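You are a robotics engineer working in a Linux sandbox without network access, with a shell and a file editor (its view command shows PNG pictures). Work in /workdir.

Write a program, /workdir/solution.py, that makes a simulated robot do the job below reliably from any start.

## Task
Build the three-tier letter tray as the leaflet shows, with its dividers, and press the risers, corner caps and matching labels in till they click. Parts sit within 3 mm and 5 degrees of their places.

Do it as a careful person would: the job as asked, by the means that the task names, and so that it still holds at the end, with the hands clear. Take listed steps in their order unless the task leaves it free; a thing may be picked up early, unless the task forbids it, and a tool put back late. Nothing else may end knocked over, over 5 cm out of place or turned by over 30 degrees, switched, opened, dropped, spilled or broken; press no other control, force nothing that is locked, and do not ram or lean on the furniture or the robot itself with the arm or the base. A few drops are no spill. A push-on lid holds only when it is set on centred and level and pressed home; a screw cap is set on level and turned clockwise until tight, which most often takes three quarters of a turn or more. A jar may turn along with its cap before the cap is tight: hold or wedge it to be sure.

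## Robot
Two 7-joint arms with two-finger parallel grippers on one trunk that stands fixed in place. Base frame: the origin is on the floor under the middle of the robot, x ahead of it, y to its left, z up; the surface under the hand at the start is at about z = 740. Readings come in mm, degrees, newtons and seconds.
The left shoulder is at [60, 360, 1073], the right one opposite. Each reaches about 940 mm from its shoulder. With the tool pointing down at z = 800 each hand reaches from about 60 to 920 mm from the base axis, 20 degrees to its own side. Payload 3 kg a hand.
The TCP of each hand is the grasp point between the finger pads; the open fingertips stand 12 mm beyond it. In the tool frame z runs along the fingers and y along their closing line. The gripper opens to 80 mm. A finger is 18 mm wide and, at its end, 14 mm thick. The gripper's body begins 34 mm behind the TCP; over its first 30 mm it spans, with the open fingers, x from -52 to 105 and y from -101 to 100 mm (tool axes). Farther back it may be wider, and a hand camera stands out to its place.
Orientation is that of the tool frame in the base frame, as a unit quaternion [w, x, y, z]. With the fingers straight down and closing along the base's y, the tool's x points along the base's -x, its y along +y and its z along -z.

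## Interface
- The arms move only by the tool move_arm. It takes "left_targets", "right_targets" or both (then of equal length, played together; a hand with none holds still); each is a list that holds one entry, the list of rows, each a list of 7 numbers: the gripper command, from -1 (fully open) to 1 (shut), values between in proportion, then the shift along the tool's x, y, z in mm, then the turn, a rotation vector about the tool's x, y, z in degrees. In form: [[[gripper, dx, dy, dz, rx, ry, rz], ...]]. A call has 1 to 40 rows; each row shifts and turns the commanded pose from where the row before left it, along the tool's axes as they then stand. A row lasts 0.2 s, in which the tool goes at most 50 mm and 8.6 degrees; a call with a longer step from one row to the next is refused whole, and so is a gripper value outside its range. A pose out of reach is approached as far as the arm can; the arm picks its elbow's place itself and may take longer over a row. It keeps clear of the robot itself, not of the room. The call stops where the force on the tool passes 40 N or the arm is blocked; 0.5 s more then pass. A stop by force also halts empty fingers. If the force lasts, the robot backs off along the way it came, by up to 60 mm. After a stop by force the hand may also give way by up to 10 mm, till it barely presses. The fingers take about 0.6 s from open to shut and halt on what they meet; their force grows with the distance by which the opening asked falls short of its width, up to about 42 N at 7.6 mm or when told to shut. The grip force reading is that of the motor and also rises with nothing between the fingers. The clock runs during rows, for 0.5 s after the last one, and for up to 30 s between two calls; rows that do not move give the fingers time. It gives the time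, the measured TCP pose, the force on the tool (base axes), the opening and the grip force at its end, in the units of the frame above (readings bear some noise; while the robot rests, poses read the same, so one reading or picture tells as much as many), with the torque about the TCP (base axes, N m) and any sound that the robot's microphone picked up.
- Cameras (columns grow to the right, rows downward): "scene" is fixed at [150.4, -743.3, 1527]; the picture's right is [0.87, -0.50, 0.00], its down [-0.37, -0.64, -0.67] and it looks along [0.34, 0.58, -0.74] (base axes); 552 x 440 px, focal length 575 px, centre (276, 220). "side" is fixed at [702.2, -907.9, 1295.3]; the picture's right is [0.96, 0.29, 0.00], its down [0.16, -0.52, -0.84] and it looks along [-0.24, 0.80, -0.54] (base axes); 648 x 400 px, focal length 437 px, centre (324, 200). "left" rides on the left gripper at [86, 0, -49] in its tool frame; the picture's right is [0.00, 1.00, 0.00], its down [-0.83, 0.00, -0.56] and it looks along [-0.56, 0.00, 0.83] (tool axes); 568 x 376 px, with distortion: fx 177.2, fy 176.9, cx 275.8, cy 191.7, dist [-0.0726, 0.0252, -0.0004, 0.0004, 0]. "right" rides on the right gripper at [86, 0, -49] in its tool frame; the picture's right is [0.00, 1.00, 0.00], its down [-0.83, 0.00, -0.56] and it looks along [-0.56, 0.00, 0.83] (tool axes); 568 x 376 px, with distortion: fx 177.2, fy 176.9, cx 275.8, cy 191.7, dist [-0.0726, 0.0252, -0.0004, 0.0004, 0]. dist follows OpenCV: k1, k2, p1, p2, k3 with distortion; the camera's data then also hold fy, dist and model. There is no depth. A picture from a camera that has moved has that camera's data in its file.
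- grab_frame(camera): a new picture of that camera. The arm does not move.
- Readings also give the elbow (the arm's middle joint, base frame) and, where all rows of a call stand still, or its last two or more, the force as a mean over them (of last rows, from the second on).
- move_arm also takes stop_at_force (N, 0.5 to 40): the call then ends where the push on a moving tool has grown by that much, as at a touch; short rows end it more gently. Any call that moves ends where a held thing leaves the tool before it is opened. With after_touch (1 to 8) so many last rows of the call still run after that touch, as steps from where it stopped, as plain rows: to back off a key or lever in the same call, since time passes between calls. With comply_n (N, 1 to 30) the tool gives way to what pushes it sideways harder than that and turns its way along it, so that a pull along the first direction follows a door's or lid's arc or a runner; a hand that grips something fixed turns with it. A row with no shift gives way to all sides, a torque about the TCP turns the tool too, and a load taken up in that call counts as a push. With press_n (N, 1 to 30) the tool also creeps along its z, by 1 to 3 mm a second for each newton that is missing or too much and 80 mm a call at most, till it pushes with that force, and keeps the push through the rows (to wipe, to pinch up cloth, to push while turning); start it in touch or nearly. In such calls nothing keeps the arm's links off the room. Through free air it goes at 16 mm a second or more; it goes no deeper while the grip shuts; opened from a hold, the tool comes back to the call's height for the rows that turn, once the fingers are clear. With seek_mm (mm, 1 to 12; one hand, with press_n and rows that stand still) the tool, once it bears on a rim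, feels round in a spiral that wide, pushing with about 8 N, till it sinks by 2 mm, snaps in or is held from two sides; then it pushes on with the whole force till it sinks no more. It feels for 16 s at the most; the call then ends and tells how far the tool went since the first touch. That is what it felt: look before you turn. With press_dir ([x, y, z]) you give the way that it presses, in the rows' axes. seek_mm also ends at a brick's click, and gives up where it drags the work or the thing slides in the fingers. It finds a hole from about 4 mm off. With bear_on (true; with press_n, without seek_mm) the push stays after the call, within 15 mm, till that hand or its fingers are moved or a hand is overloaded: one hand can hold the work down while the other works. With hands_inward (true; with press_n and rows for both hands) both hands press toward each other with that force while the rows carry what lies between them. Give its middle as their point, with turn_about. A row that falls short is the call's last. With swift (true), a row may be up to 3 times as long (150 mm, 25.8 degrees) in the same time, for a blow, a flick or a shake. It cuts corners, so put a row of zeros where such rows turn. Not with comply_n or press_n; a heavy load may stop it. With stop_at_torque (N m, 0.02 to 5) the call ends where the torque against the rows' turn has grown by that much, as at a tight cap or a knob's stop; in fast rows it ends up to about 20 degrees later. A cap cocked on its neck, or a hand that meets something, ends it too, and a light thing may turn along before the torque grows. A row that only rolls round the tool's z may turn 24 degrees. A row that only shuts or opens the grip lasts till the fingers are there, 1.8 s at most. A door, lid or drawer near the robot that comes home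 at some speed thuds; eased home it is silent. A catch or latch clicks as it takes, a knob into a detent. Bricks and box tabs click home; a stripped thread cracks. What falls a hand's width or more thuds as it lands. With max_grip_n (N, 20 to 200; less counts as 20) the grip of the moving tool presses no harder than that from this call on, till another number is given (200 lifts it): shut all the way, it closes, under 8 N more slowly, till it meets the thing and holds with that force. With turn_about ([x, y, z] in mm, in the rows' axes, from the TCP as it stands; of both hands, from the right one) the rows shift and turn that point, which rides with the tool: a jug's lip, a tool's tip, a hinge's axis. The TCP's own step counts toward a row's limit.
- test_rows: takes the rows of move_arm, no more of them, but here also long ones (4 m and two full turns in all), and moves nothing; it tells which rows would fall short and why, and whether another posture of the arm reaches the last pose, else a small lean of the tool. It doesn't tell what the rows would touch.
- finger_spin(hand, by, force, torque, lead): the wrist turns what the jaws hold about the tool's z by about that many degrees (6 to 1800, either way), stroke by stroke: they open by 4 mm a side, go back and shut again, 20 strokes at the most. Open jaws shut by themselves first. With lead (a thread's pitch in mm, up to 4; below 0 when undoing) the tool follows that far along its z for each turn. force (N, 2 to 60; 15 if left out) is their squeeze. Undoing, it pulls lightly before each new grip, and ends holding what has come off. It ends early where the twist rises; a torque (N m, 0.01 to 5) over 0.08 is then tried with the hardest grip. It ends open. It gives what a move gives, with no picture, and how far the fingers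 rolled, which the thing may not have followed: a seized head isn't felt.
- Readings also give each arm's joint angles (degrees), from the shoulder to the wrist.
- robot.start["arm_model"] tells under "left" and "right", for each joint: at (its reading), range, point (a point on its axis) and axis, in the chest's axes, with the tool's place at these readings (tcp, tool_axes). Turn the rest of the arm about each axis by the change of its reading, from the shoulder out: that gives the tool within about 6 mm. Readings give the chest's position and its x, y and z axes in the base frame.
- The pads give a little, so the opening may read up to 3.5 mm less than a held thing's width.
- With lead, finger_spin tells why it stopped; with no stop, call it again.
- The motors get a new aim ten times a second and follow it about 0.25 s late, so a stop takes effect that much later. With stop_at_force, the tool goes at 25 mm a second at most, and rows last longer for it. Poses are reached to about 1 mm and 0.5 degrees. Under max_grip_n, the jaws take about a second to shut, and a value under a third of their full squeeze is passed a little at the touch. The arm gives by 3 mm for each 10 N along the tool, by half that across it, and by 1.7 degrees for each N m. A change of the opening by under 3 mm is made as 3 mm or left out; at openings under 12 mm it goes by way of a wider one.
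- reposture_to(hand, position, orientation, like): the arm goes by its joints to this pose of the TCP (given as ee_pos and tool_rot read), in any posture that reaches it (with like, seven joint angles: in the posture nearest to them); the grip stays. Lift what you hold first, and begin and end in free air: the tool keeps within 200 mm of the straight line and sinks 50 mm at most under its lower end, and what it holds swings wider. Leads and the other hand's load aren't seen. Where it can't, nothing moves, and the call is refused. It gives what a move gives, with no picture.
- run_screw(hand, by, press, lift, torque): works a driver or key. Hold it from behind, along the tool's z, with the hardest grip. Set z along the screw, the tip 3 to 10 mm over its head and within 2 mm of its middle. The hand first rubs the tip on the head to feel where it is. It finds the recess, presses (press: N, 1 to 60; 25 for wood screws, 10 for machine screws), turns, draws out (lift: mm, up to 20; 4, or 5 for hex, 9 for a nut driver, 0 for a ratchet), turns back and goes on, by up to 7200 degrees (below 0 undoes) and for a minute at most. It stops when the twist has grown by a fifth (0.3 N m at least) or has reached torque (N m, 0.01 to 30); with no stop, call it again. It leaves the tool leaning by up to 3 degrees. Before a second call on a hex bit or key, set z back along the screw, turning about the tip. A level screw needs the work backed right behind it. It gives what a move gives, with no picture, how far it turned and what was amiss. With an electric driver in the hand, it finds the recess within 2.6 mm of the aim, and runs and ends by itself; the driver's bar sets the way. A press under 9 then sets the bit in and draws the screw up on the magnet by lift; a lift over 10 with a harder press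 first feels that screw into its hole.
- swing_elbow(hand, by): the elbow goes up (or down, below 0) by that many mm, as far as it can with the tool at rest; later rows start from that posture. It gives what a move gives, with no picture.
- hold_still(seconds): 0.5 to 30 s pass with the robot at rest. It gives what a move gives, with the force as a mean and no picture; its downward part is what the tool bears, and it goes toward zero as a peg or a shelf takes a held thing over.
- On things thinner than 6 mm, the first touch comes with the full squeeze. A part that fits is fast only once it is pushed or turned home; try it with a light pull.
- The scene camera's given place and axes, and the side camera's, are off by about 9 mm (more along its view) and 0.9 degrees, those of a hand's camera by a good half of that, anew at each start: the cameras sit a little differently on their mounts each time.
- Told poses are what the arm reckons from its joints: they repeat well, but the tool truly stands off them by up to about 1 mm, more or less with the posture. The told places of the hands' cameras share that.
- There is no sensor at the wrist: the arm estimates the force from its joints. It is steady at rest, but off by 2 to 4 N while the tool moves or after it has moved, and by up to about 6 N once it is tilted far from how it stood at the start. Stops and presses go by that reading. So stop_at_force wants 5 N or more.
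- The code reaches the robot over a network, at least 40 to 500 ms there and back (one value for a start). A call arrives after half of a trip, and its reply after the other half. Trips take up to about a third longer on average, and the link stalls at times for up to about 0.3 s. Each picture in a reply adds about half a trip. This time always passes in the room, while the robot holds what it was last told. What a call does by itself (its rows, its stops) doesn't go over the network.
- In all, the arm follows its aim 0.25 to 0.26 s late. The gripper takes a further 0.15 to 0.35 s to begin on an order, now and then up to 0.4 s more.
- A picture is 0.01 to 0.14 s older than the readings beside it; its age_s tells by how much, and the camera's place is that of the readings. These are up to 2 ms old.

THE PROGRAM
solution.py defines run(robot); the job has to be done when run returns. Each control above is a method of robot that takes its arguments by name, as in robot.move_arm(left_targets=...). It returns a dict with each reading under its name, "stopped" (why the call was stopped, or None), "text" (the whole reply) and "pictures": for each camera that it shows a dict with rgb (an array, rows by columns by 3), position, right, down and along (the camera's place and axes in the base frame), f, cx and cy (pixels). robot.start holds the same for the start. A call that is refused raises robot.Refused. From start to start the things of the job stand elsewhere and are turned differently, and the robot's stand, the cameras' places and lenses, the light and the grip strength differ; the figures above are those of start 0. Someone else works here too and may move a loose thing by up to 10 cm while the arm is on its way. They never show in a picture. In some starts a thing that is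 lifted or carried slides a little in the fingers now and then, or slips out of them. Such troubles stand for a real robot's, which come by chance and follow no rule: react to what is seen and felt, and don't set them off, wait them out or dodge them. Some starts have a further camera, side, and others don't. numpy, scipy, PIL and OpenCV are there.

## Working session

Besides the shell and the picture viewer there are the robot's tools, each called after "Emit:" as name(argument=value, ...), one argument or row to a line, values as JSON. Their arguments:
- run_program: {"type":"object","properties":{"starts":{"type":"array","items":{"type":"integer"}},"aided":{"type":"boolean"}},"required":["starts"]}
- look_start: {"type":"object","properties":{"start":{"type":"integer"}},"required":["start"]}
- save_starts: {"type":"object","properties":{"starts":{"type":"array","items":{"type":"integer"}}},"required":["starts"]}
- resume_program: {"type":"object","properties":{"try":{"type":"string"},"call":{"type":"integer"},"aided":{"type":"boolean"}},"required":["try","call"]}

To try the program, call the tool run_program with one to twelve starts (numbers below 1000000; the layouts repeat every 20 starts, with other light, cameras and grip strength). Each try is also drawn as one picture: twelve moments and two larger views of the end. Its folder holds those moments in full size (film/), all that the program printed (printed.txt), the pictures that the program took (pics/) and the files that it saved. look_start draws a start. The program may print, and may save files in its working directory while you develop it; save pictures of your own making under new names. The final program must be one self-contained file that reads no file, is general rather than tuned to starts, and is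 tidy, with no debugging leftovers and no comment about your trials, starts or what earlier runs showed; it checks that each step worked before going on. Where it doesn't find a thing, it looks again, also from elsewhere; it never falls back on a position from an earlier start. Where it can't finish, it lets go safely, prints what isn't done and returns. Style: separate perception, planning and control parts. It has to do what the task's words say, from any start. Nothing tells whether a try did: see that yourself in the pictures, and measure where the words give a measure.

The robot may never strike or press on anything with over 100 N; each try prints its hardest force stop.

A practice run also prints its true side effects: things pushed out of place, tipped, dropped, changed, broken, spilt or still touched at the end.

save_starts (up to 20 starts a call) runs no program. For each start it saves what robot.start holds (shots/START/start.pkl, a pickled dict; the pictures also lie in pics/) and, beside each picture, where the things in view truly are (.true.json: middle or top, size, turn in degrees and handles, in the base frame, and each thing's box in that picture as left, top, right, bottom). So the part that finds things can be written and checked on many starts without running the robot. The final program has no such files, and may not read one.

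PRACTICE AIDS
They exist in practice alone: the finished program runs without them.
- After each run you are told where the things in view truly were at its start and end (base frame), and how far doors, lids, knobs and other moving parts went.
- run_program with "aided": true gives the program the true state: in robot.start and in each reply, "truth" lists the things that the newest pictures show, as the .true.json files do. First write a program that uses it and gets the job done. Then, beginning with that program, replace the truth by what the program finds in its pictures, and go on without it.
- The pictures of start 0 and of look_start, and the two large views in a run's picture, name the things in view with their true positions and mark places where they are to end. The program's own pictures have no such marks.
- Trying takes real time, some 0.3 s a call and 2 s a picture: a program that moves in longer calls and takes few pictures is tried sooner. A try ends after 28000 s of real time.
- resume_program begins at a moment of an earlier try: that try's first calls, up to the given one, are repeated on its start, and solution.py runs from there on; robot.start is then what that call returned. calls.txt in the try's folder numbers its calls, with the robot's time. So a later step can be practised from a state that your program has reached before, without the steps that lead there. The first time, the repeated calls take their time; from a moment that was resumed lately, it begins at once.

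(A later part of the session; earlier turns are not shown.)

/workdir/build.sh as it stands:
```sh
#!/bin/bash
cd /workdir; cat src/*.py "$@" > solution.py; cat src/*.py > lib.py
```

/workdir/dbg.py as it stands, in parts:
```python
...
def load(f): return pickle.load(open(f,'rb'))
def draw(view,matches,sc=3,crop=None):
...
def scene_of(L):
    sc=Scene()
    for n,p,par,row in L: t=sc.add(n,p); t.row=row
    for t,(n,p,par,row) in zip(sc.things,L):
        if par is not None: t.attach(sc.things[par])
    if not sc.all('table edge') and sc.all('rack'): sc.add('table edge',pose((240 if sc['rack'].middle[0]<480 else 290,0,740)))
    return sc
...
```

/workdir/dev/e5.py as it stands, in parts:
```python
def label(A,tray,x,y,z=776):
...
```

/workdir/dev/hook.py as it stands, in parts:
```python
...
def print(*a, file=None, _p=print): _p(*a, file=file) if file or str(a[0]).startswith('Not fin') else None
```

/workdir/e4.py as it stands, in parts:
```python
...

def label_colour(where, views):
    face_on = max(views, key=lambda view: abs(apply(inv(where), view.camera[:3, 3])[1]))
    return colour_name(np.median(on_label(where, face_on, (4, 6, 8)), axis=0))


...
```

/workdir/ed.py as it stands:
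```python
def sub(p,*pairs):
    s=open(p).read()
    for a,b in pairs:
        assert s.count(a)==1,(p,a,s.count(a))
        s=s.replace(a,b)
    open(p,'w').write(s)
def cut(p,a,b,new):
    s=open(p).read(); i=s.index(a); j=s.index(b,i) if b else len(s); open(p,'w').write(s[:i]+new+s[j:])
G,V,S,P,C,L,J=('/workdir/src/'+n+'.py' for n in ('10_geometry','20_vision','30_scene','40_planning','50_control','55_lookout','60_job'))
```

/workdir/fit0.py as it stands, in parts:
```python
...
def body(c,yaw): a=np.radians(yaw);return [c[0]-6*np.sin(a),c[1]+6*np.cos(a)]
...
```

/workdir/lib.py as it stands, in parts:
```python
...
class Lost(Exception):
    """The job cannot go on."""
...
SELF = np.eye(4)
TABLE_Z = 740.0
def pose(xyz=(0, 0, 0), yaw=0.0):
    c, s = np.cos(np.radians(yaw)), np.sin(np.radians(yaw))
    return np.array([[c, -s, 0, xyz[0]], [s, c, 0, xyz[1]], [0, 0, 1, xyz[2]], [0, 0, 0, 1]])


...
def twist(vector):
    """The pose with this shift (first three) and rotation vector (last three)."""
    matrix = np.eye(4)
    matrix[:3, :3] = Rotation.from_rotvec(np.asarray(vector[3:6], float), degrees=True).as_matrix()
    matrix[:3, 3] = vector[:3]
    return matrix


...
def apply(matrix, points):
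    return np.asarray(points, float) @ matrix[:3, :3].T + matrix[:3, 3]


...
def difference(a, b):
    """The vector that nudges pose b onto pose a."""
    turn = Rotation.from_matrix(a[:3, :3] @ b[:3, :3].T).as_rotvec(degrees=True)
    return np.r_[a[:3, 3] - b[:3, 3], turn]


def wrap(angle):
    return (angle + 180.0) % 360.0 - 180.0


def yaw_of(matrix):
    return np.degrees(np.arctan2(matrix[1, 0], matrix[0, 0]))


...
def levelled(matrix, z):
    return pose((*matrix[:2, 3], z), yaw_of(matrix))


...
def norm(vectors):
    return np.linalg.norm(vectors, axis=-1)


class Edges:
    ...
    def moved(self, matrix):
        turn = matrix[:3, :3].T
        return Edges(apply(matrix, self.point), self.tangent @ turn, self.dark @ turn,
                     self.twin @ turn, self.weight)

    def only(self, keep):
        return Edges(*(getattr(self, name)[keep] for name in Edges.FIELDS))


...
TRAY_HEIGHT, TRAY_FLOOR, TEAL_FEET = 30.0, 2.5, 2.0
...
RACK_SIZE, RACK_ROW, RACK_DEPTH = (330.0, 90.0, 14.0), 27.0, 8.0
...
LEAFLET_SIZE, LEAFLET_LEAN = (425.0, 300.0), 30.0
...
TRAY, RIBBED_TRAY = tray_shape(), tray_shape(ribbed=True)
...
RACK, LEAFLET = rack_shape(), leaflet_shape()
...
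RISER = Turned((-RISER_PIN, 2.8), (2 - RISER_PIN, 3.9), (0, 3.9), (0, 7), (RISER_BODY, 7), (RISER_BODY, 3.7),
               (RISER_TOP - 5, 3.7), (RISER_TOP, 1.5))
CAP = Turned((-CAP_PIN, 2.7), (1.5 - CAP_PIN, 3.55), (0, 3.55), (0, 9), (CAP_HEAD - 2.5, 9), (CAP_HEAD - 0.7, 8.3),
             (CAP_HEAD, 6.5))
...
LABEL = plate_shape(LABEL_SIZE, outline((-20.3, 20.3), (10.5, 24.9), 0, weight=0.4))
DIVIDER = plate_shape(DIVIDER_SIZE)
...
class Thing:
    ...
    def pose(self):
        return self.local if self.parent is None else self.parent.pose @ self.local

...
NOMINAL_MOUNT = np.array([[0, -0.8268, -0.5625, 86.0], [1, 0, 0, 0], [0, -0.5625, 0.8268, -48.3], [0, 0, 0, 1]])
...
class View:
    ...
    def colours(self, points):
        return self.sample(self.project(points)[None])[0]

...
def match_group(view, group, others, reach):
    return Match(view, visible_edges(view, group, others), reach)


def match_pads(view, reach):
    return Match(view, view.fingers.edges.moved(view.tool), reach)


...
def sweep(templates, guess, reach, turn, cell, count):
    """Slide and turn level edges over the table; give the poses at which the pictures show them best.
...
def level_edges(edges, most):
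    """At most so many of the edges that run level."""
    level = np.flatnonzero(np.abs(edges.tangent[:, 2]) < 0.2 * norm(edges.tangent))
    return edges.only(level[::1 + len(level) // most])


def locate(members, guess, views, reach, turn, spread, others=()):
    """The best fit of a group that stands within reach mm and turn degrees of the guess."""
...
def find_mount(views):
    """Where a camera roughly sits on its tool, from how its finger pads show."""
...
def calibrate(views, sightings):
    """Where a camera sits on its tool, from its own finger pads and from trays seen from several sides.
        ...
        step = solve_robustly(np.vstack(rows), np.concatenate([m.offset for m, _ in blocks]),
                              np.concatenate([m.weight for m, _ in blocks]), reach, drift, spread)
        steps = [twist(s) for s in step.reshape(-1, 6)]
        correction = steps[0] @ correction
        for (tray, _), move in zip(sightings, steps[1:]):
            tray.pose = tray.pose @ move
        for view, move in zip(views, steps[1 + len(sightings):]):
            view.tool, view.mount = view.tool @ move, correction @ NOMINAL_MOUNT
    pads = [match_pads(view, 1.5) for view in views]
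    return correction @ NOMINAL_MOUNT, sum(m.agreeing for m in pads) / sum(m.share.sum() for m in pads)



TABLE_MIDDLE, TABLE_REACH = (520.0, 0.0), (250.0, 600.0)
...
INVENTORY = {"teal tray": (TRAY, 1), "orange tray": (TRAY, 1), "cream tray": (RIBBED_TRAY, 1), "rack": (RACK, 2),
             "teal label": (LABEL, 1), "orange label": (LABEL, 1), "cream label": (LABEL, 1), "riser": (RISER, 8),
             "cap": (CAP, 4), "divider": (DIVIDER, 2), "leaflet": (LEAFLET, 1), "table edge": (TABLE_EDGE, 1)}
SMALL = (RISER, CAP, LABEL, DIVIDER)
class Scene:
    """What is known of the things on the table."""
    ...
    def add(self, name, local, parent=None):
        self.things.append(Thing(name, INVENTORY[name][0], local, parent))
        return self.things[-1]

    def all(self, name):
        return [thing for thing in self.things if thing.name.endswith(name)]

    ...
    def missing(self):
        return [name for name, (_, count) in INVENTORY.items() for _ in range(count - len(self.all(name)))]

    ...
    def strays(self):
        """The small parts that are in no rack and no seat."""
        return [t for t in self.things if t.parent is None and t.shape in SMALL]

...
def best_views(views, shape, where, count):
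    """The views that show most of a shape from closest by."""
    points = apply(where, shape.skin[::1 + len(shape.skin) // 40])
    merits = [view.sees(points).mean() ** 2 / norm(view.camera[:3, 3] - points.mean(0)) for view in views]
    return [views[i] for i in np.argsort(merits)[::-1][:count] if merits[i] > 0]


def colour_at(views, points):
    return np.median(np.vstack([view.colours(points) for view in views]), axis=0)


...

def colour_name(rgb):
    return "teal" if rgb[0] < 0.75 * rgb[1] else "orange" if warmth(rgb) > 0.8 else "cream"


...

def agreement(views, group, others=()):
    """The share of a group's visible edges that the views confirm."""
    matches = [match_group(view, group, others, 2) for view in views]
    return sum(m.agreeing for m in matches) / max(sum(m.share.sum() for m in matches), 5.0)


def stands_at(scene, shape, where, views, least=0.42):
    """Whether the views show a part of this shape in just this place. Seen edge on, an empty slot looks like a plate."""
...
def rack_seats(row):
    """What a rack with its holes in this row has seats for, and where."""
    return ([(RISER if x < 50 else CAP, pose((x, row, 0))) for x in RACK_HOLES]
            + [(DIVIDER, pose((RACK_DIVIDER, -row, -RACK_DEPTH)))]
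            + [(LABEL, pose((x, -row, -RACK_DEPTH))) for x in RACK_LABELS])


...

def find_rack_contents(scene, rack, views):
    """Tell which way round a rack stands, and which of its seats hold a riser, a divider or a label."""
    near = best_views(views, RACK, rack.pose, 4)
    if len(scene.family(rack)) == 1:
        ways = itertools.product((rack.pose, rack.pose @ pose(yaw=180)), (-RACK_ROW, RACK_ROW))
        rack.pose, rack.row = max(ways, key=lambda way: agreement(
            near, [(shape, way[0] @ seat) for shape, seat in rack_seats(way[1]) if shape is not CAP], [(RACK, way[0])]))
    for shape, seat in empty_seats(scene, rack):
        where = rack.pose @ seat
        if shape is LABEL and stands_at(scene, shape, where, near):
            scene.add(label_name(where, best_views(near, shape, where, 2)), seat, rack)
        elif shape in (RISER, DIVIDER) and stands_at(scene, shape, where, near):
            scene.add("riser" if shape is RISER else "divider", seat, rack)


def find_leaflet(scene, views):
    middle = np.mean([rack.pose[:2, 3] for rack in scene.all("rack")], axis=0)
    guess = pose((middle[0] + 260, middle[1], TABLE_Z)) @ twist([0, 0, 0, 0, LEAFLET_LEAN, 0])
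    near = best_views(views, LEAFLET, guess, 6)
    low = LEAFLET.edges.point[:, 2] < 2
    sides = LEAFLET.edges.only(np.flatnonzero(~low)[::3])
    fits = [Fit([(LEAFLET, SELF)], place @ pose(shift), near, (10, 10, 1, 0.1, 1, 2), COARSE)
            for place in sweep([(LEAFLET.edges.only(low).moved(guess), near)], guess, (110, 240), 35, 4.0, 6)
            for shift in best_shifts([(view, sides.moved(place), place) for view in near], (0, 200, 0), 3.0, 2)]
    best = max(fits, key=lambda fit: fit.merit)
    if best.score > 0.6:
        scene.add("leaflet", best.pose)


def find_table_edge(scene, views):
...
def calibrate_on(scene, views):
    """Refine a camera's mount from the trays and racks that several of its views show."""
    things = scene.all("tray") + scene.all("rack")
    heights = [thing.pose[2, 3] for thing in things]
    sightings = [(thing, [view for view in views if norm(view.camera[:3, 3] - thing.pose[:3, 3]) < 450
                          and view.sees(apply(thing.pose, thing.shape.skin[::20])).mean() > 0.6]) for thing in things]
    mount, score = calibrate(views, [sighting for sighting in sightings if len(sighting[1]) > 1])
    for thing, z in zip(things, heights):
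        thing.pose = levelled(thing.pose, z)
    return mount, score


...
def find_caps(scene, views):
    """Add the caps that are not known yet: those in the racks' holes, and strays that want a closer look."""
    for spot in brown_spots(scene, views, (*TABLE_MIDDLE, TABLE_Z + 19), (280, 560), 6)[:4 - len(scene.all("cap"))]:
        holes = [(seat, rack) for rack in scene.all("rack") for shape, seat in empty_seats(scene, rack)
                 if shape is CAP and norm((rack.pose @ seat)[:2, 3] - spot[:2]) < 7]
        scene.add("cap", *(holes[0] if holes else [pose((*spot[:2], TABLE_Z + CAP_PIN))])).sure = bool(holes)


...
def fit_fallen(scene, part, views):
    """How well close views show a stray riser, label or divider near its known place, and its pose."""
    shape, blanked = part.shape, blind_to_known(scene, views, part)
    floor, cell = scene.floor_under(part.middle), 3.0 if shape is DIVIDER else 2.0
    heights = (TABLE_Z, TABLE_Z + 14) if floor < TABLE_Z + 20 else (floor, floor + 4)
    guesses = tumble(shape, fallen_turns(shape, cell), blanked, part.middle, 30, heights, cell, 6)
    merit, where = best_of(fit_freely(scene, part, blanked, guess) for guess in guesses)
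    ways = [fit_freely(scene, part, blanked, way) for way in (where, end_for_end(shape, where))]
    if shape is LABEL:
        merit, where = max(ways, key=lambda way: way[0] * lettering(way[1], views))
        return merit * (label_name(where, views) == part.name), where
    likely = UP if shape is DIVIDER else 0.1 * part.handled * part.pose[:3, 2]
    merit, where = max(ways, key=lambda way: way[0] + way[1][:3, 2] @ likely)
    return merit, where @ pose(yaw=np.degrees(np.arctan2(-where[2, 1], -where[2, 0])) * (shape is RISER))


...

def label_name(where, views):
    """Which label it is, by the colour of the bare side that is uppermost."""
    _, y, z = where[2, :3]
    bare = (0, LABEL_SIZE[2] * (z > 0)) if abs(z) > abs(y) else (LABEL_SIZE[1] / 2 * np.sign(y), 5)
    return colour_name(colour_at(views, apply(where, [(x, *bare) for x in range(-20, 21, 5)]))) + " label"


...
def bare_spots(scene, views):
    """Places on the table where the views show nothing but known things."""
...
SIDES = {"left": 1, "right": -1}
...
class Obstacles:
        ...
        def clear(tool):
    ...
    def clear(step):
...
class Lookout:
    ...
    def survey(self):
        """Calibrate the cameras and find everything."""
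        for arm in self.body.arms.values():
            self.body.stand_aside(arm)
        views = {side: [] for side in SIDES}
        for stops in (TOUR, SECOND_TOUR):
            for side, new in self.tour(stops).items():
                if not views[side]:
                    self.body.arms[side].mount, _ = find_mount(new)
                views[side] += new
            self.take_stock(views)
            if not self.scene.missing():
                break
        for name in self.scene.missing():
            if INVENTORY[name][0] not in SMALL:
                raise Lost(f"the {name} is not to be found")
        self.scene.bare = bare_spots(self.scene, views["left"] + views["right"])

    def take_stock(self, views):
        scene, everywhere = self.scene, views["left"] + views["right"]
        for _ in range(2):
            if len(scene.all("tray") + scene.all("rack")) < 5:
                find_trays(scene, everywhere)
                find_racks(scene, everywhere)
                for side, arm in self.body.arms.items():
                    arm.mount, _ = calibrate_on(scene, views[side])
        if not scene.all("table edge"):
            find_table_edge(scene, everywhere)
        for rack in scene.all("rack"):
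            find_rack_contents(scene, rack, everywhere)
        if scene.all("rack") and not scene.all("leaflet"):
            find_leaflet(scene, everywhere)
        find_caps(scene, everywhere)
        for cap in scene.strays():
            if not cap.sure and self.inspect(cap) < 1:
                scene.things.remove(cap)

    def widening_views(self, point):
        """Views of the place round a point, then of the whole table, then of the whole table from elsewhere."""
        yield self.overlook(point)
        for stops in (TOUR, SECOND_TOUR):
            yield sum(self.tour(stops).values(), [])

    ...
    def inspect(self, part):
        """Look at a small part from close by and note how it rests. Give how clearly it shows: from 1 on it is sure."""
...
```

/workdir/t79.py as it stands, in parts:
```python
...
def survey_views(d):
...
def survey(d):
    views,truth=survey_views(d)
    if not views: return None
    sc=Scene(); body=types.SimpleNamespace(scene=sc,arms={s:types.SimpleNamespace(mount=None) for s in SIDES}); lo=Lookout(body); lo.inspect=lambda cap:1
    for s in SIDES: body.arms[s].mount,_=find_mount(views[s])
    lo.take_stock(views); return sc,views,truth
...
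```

```bash
cd /workdir && cat > t81.py <<'E'
# margins of the survey's decisions
from t79 import *
def stats(r):
    d,_,_,L,cams=r; views,truth=survey_views(d); E=views['left']+views['right']; out=[]
    for s in SIDES: find_mount(views[s])
    sc=scene_of(L); T={t['name']:t for t in truth}
    racks=[t for t in sc.all('rack') if abs(wrap(2*yaw_of(t.pose)))<40]
    for shape,z,turn,n,real in ((RACK,754,90,8,racks),(TRAY,740,180,10,sc.all('tray'))):
        guess=pose((*TABLE_MIDDLE,z)); top=shape.edges.only(shape.edges.point[:,2]>-1)
        for k,place in enumerate(sweep([(level_edges(top.moved(guess),150),E)],guess,TABLE_REACH,turn,5.0,n)):
            near=best_views(E,shape,place,3)
            if not near: continue
            f=locate([(shape,SELF)],place,near,10,4,(5,5,1.5,.15,.15,2))
            ok=any(norm(difference(f.pose,t.pose@pose(yaw=y))[[0,1,5]])<6 for t in real for y in ((0,180) if shape is RACK else (0,)))
            c=colour_at(near,apply(f.pose,[(x,y,0) for x in range(-150,151,20) for y in (-8,8)])).sum() if shape is RACK else 0
            o=colour_at(near,apply(f.pose,[(x*s,y,-14) for x in (180,195) for s in (-1,1) for y in (-30,0,30)])).sum() if shape is RACK else 1
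            out.append(('rack' if shape is RACK else 'tray',ok,f.score,c,c/o,k,d))
    for s in SIDES:
        for v,(tool,m) in zip(views[s],cams[s]): v.tool,v.mount=tool,m
    for t in sc.all('tray'):
        for v in best_views(E,t.shape,t.pose,3): out.append(('col '+t.name,np.median(v.colours(apply(t.pose,[(x,y,2.5) for x in (-40,0,40) for y in (-60,0,60)])),0),d))
    for t in sc.all('label'):
        name='teal' if norm(t.middle[:2]-T['teal label tab']['centre'][:2])<10 else 'orange' if norm(t.middle[:2]-T['orange label tab']['centre'][:2])<10 else 'cream'
        for v in best_views(E,t.shape,t.pose,3):
            out.append(('col '+name+' label',np.median(v.colours(apply(t.pose,[(x,0,28) for x in range(-20,21,5)])),0),d,np.median(v.colours(apply(t.parent.pose,[(x,0,0) for x in range(-150,151,20)])),0)))
    if sc.all('rack'):
        middle=np.mean([rack.pose[:2,3] for rack in sc.all('rack')],axis=0)
        keep=[]; old=lib.Fit
        class F(old):
            def __init__(s,*a,**k): old.__init__(s,*a,**k); keep.append(s)
        lib.Fit=F; lib.find_leaflet(Scene_with(sc),E); lib.Fit=old; b=max(keep,key=lambda f:f.merit); out.append(('leaflet',b.score,b.pose,d))
    return out
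def Scene_with(sc): o=Scene(); o.things=list(sc.all('rack')); return o
if __name__=='__main__': pickle.dump(sum(mp.Pool(2).map(stats,load('t79.pkl'),1),[]),open('t81.pkl','wb'))
E
time OMP_NUM_THREADS=1 python t81.py; cat > t82.py <<'E'
from dbg import *
O=load('t81.pkl'); q=lambda a:np.percentile(a,[0,2,10,50,90,98,100]).round(2)
for k in ('rack','tray'):
    for ok in (1,0):
        X=[o for o in O if o[0]==k and o[1]==ok]; print(k,ok,len(X),'score',q([o[2] for o in X]),'rank',max(o[5] for o in X))
        if k=='rack': print('   dark',q([o[3] for o in X]),q([o[4] for o in X]))
print([(round(o[2],2),round(o[3]),round(o[4],2),o[6][5:]) for o in O if o[0]=='rack' and not o[1] and o[2]>.42])
for k in sorted({o[0] for o in O if o[0].startswith('col')}):
    c=np.array([o[1] for o in O if o[0]==k]).clip(0,255)+8; print(k,'R/G',q(np.log(c[:,0]/c[:,1])),'R/B',q(np.log(c[:,0]/c[:,2])))
    if 'label' in k: r=np.array([o[3] for o in O if o[0]==k])+8; print('     rel',q(np.log(c[:,0]/c[:,1]*r[:,1]/r[:,0])))
print(q([o[1] for o in O if o[0]=='leaflet']),[(round(o[1],2),o[2][:3,3].round().tolist(),round(yaw_of(o[2])),o[3][5:]) for o in O if o[0]=='leaflet' and o[1]<.7])
E
python t82.py
```

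```text
rack 1 130 score [0.42 0.47 0.58 0.74 0.91 0.97 0.98] rank 5
   dark [108.07 130.09 157.29 203.72 229.67 248.54 284.49] [0.4  0.44 0.48 0.52 0.56 0.6  0.73]
rack 0 390 score [0.13 0.19 0.23 0.36 0.52 0.63 0.77] rank 7
   dark [152.74 170.46 228.03 453.89 565.26 647.53 697.13] [0.45 0.5  0.8  1.03 1.28 1.44 1.57]
tray 1 195 score [0.42 0.48 0.53 0.79 0.93 0.95 0.96] rank 5
tray 0 455 score [0.12 0.16 0.19 0.28 0.67 0.72 0.85] rank 9
[(np.float64(0.5), 456, np.float32(0.91), '021_start6'), (np.float64(0.56), 603, np.float32(0.99), '021_start9'), (np.float64(0.46), 217, np.float32(1.04), '021_start9'), (np.float64(0.58), 614, np.float32(1.01), '021_start9'), (np.float64(0.51), 515, np.float32(1.1), '021_start9'), (np.float64(0.57), 514, np.float32(0.9), '021_start9'), (np.float64(0.58), 228, np.float32(0.71), '022_start0'), (np.float64(0.53), 543, np.float32(1.15), '022_start0'), (np.float64(0.54), 530, np.float32(1.12), '022_start0'), (np.float64(0.53), 536, np.float32(1.12), '022_start0'), (np.float64(0.52), 429, np.float32(1.07), '022_start10'), (np.float64(0.44), 501, np.float32(1.14), '022_start18'), (np.float64(0.44), 507, np.float32(0.97), '022_start19'), (np.float64(0.47), 490, np.float32(0.88), '022_start19'), (np.float64(0.46), 511, np.float32(1.03), '022_start19'), (np.float64(0.57), 215, np.float32(0.55), '022_start2'), (np.float64(0.7), 201, np.float32(0.67), '022_start2'), (np.float64(0.64), 217, np.float32(0.96), '022_start3'), (np.float64(0.62), 216, np.float32(0.92), '022_start3'), (np.float64(0.76), 171, np.float32(0.54), '022_start3'), (np.float64(0.67), 183, np.float32(1.13), '022_start3'), (np.float64(0.45), 491, np.float32(1.02), '022_start4'), (np.float64(0.45), 504, np.float32(1.02), '022_start4'), (np.float64(0.62), 167, np.float32(0.58), '022_start5'),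 (np.float64(0.48), 445, np.float32(0.93), '022_start6'), (np.float64(0.52), 471, np.float32(0.92), '022_start8'), (np.float64(0.53), 482, np.float32(1.09), '022_start8'), (np.float64(0.55), 488, np.float32(1.1), '022_start8'), (np.float64(0.61), 227, np.float32(0.76), '023_start0'), (np.float64(0.51), 516, np.float32(1.05), '023_start0'), (np.float64(0.54), 538, np.float32(1.13), '023_start0'), (np.float64(0.45), 391, np.float32(0.94), '023_start12'), (np.float64(0.52), 412, np.float32(1.1), '023_start12'), (np.float64(0.45), 391, np.float32(0.94), '023_start12'), (np.float64(0.65), 191, np.float32(0.58), '023_start14'), (np.float64(0.46), 492, np.float32(1.01), '023_start4'), (np.float64(0.45), 505, np.float32(1.03), '023_start4'), (np.float64(0.44), 471, np.float32(0.97), '023_start4'), (np.float64(0.58), 200, np.float32(0.62), '023_start7'), (np.float64(0.43), 651, np.float32(1.43), '023_start7'), (np.float64(0.53), 426, np.float32(1.21), '023_start8'), (np.float64(0.53), 459, np.float32(1.11), '023_start8'), (np.float64(0.49), 446, np.float32(1.04), '023_start8'), (np.float64(0.52), 463, np.float32(1.12), '023_start8'), (np.float64(0.5), 448, np.float32(1.08), '023_start8'), (np.float64(0.47), 203, np.float32(0.8), '024_start103'), (np.float64(0.46), 201, np.float32(1.04), '024_start103'), (np.float64(0.57), 153, np.float32(0.57), '024_start105'), (np.float64(0.48), 464, np.float32(1.22), '024_start108'), (np.float64(0.48), 464, np.float32(1.22), '024_start108'), (np.float64(0.49), 426, np.float32(1.13), '024_start110'), (np.float64(0.49), 426, np.float32(1.1), '024_start110'), (np.float64(0.48), 628, np.float32(0.99), '024_start111'), (np.float64(0.48), 520, np.float32(1.02), '024_start111'), (np.float64(0.47), 523, np.float32(1.02), '024_start111'), (np.float64(0.53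), 194, np.float32(0.53), '024_start113'), (np.float64(0.5), 476, np.float32(1.0), '024_start114'), (np.float64(0.62), 160, np.float32(0.49), '024_start116'), (np.float64(0.49), 346, np.float32(0.99), '024_start117'), (np.float64(0.43), 466, np.float32(1.16), '024_start117'), (np.float64(0.42), 465, np.float32(1.16), '024_start117'), (np.float64(0.46), 372, np.float32(1.04), '024_start117'), (np.float64(0.42), 465, np.float32(1.16), '024_start117'), (np.float64(0.46), 377, np.float32(1.0), '024_start118'), (np.float64(0.77), 195, np.float32(0.91), '025_start200'), (np.float64(0.74), 199, np.float32(1.03), '025_start200'), (np.float64(0.46), 228, np.float32(0.88), '025_start205'), (np.float64(0.66), 228, np.float32(0.84), '025_start205'), (np.float64(0.44), 658, np.float32(1.01), '025_start206'), (np.float64(0.42), 646, np.float32(0.99), '025_start206'), (np.float64(0.46), 468, np.float32(0.96), '025_start212'), (np.float64(0.47), 449, np.float32(1.03), '025_start212'), (np.float64(0.48), 455, np.float32(0.94), '025_start212'), (np.float64(0.58), 553, np.float32(0.98), '025_start215'), (np.float64(0.53), 450, np.float32(1.06), '025_start215'), (np.float64(0.57), 454, np.float32(0.82), '025_start215'), (np.float64(0.43), 597, np.float32(1.32), '025_start219'), (np.float64(0.44), 601, np.float32(1.33), '025_start219'), (np.float64(0.44), 601, np.float32(1.33), '025_start219'), (np.float64(0.5), 503, np.float32(0.9), '025_start219'), (np.float64(0.49), 510, np.float32(0.91), '025_start219'), (np.float64(0.63), 165, np.float32(0.5), '028_start300'), (np.float64(0.43), 169, np.float32(1.04), '028_start300'), (np.float64(0.48), 292, np.float32(1.14), '028_start300'), (np.float64(0.48), 456, np.float32(0.98), '028_start301'), (np.float64(0.5), 462, np.float32(0.95), '028_start301'),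 (np.float64(0.62), 184, np.float32(0.74), '028_start303'), (np.float64(0.42), 238, np.float32(0.71), '028_start303'), (np.float64(0.44), 235, np.float32(0.47), '028_start305'), (np.float64(0.5), 513, np.float32(0.89), '028_start305'), (np.float64(0.47), 185, np.float32(0.45), '028_start313'), (np.float64(0.45), 592, np.float32(0.99), '028_start315'), (np.float64(0.42), 563, np.float32(1.28), '028_start315'), (np.float64(0.54), 466, np.float32(0.85), '028_start315'), (np.float64(0.43), 431, np.float32(1.19), '031_start322'), (np.float64(0.44), 537, np.float32(1.08), '031_start322'), (np.float64(0.42), 481, np.float32(1.38), '031_start322'), (np.float64(0.45), 425, np.float32(0.86), '031_start322'), (np.float64(0.42), 450, np.float32(0.89), '031_start324'), (np.float64(0.49), 534, np.float32(1.15), '031_start326'), (np.float64(0.44), 491, np.float32(0.9), '031_start326'), (np.float64(0.45), 530, np.float32(0.97), '031_start326'), (np.float64(0.53), 572, np.float32(1.01), '031_start331'), (np.float64(0.46), 493, np.float32(1.0), '031_start331'), (np.float64(0.44), 483, np.float32(0.99), '031_start331'), (np.float64(0.5), 470, np.float32(1.19), '031_start331'), (np.float64(0.57), 169, np.float32(0.47), '031_start334'), (np.float64(0.57), 559, np.float32(1.2), '031_start334'), (np.float64(0.45), 543, np.float32(0.97), '031_start334'), (np.float64(0.45), 513, np.float32(1.0), '031_start339')]
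col cream label R/G [-0.1  -0.02  0.01  0.06  0.1   0.13  0.15] R/B [0.01 0.1  0.19 0.26 0.33 0.38 0.43]
     rel [-0.03 -0.01  0.03  0.06  0.09  0.1   0.12]
col cream tray R/G [0.   0.02 0.04 0.08 0.11 0.15 0.21] R/B [0.18 0.21 0.26 0.33 0.41 0.5  0.52]
col orange label R/G [0.3  0.36 0.39 0.47 0.54 0.59 0.65] R/B [0.7  0.8  0.89 1.15 1.37 1.52 1.6 ]
     rel [0.33 0.35 0.39 0.47 0.54 0.58 0.6 ]
col orange tray R/G [0.32 0.36 0.46 0.56 0.64 0.71 0.74] R/B [0.76 1.08 1.26 1.67 2.07 2.15 2.4 ]
col teal label R/G [-0.85 -0.79 -0.7  -0.53 -0.35 -0.28 -0.22] R/B [-0.84 -0.71 -0.62 -0.42 -0.23 -0.15 -0.11]
     rel [-0.9  -0.79 -0.7  -0.52 -0.34 -0.29 -0.21]
col teal tray R/G [-1.15 -1.08 -0.91 -0.66 -0.46 -0.39 -0.32] R/B [-1.07 -0.97 -0.81 -0.55 -0.32 -0.23 -0.14]
[0.28 0.43 0.86 0.93 0.98 0.99 1.  ] [(np.float64(0.43), [666.0, 79.0, 751.0], 0, '022_start0'), (np.float64(0.45), [666.0, 80.0, 750.0], 0, '025_start200'), (np.float64(0.28), [855.0, 71.0, 747.0], -13, '031_start334')]
real	3m10.558s
user	6m11.273s
sys	0m1.186s
```

```bash
cd /workdir && grep -n "colour_name\|label_name" src/*.py | cut -c1-170; python - <<'E'
from ed import *
cut(S,"def colour_name(rgb):","def agreement(",'''def colour_names(colours):
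    """What some trays' or labels' colours are called. Where all three are there, they are told from each other."""
    redness = [np.log((max(rgb[0], 0) + 8) / (max(rgb[1], 0) + 8)) for rgb in colours]
    ranks = np.argsort(np.argsort(redness)) if len(colours) == 3 else np.searchsorted((-0.15, 0.25), redness)
    return [("teal", "cream", "orange")[rank] for rank in ranks]


def search_table(shape, z, turn, views, count):
    """Fits of a shape that stands anywhere on the table, each with its views, best first and no two alike."""
    guess = pose((*TABLE_MIDDLE, z))
    top = shape.edges.only(shape.edges.point[:, 2] > -1)
    found = []
    for place in sweep([(level_edges(top.moved(guess), 150), views)], guess, TABLE_REACH, turn, 5.0, count):
        near = best_views(views, shape, place, 3)
        if near:
            found.append((locate([(shape, SELF)], place, near, 10, 4, (5, 5, 1.5, 0.15, 0.15, 2)), near))
    found.sort(key=lambda entry: -entry[0].merit)
    return [(fit.pose, near) for i, (fit, near) in enumerate(found)
            if fit.score > 0.4 and all(norm(fit.pose[:2, 3] - f.pose[:2, 3]) > 170 for f, _ in found[:i])]


def find_trays(scene, views):
    floor = [(x, y, TRAY_FLOOR) for x in (-40, 0, 40) for y in (-60, 0, 60)]
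    found = search_table(TRAY, TABLE_Z, 180, views, 12)[:3]
    for (where, _), colour in zip(found, colour_names([colour_at(near, apply(where, floor)) for where, near in found])):
        if not scene.all(colour + " tray"):
            scene.add(colour + " tray", levelled(where, TABLE_Z + TEAL_FEET * (colour == "teal")))


def find_racks(scene, views):
    """Add the two blocks that are darker than the table beyond their ends."""
    top = [(x, y, 0) for x in range(-150, 151, 20) for y in (-8, 8)]
    beyond = [(x, y, -RACK_SIZE[2]) for x in (-195, -180, 180, 195) for y in (-30, 0, 30)]
    for where, near in search_table(RACK, TABLE_Z + RACK_SIZE[2], 90, views, 12):
        dark = colour_at(near, apply(where, top)).sum() < 0.8 * colour_at(near, apply(where, beyond)).sum()
        apart = all(norm(thing.pose[:2, 3] - where[:2, 3]) > 120 for thing in scene.things)
        if dark and apart and len(scene.all("rack")) < 2:
            scene.add("rack", levelled(where, TABLE_Z + RACK_SIZE[2]))


''')
cut(S,"def find_rack_contents(","def find_leaflet(",'''def find_rack_contents(scene, views):
    """Tell which way round the racks stand, and which of their seats hold a riser, a divider or a label."""
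    labels = []
    for rack in scene.all("rack"):
        near = best_views(views, RACK, rack.pose, 4)
        ways = itertools.product((rack.pose, rack.pose @ pose(yaw=180)), (-RACK_ROW, RACK_ROW))
        rack.pose, rack.row = max(ways, key=lambda way: agreement(
            near, [(shape, way[0] @ seat) for shape, seat in rack_seats(way[1]) if shape is not CAP], [(RACK, way[0])]))
        for shape, seat in rack_seats(rack.row):
            if shape is LABEL and stands_at(scene, shape, rack.pose @ seat, near):
                labels.append((label_colour(rack.pose @ seat, best_views(near, shape, rack.pose @ seat, 3)), seat, rack))
            elif shape in (RISER, DIVIDER) and stands_at(scene, shape, rack.pose @ seat, near):
                scene.add("riser" if shape is RISER else "divider", seat, rack)
    for name, (_, seat, rack) in zip(colour_names([colour for colour, _, _ in labels]), labels):
        scene.add(name + " label", seat, rack)


''')
sub(S,('''def label_name(where, views):
    """Which label it is, by the colour of the bare side that is uppermost."""''','''def label_colour(where, views):
    """The colour of that bare side of a label which is uppermost."""'''),
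('''    return colour_name(colour_at(views, apply(where, [(x, *bare) for x in range(-20, 21, 5)]))) + " label"''','''    return colour_at(views, apply(where, [(x, *bare) for x in range(-20, 21, 5)]))'''),
("merit * (label_name(where, views) == part.name), where","merit * (colour_names([label_colour(where, views)])[0] in part.name), where"))
cut(L,"        for name in self.scene.missing():","    def widening_views(",'''        for name in self.scene.missing():
            if INVENTORY[name][0] not in SMALL:
                raise Lost(f"the {name} is not to be found")
        self.scene.bare = bare_spots(self.scene, views["left"] + views["right"])

    def take_stock(self, views):
        """Find everything afresh: the large things roughly, by them how the cameras sit, and then all of it exactly."""
        scene, everywhere = self.scene, views["left"] + views["right"]
        for _ in range(2):
            scene.things.clear()
            find_trays(scene, everywhere)
            find_racks(scene, everywhere)
            for side, arm in self.body.arms.items():
                arm.mount = calibrate_on(scene, views[side])
        find_table_edge(scene, everywhere)
        find_rack_contents(scene, everywhere)
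        if len(scene.all("rack")) == 2:
            find_leaflet(scene, everywhere)
        if all(INVENTORY[name][0] in SMALL for name in scene.missing()):
            find_caps(scene, everywhere)
            for cap in scene.strays():
                with contextlib.suppress(Trouble):
                    if self.inspect(cap) < 1:
                        scene.things.remove(cap)

''')
sub(L,("self.body.arms[side].mount, _ = find_mount(new)","self.body.arms[side].mount = find_mount(new)"))
sub(S,("    mount, score = calibrate(","    mount = calibrate("),("    return mount, score\n","    return mount\n"),
("(280, 560), 6)[:4 - len(scene.all(\"cap\"))]:","(280, 560), 4):"),('"""Add the caps that are not known yet: those','"""Add the caps: those'))
sub(V,('''    pads = [match_pads(view, 1.5) for view in views]
    return correction @ NOMINAL_MOUNT, sum(m.agreeing for m in pads) / sum(m.share.sum() for m in pads)''','''    return correction @ NOMINAL_MOUNT'''))
sub('t79.py',("body.arms[s].mount,_=find_mount","body.arms[s].mount=find_mount"))
E
cat > t83.py <<'E'
from t79 import *
sc,views,truth=survey('runs/025_start200'); E=views['left']+views['right']
L=[p for n,p,_,_ in load(sorted(glob.glob('runs/025_start200/v*.pkl'))[40])['scene'] if n=='leaflet'][0]; print(L[:3,3],yaw_of(L),sc.missing())
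middle=np.mean([rack.pose[:2,3] for rack in sc.all('rack')],axis=0); guess=pose((middle[0]+260,middle[1],TABLE_Z))@twist([0,0,0,0,LEAFLET_LEAN,0]); near=best_views(E,LEAFLET,guess,6)
ims=[draw(v,[match_group(v,[(LEAFLET,L)],(),3)],1) for v in near]; cv2.imwrite('v/a.png',np.vstack([np.hstack(ims[:3]),np.hstack(ims[3:])]))
low=LEAFLET.edges.point[:,2]<2
print([(p[:2,3].round().tolist(),round(yaw_of(p))) for p in sweep([(LEAFLET.edges.only(low).moved(guess),near)],guess,(110,240),35,4.0,10)])
E
./build.sh; OMP_NUM_THREADS=1 python t83.py
```

```text
src/30_scene.py:87:def colour_name(rgb):
src/30_scene.py:108:        colour = colour_name(colour_at(near, floor))
src/30_scene.py:158:            scene.add(label_name(where, best_views(near, shape, where, 2)), seat, rack)
src/30_scene.py:457:        return merit * (label_name(where, views) == part.name), where
src/30_scene.py:473:def label_name(where, views):
src/30_scene.py:477:    return colour_name(colour_at(views, apply(where, [(x, *bare) for x in range(-20, 21, 5)]))) + " label"
[ 754.24 -141.13  740.56] 6.957461110477044 ['cap', 'cap', 'cap', 'cap', 'leaflet']
[([672.0, -5.0], 0), ([672.0, 35.0], 0), ([672.0, 11.0], 0), ([672.0, -65.0], 0), ([672.0, -21.0], 0), ([672.0, -45.0], 0), ([756.0, -133.0], 6), ([756.0, -145.0], 5), ([672.0, 111.0], 1), ([744.0, -57.0], 7)]
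```

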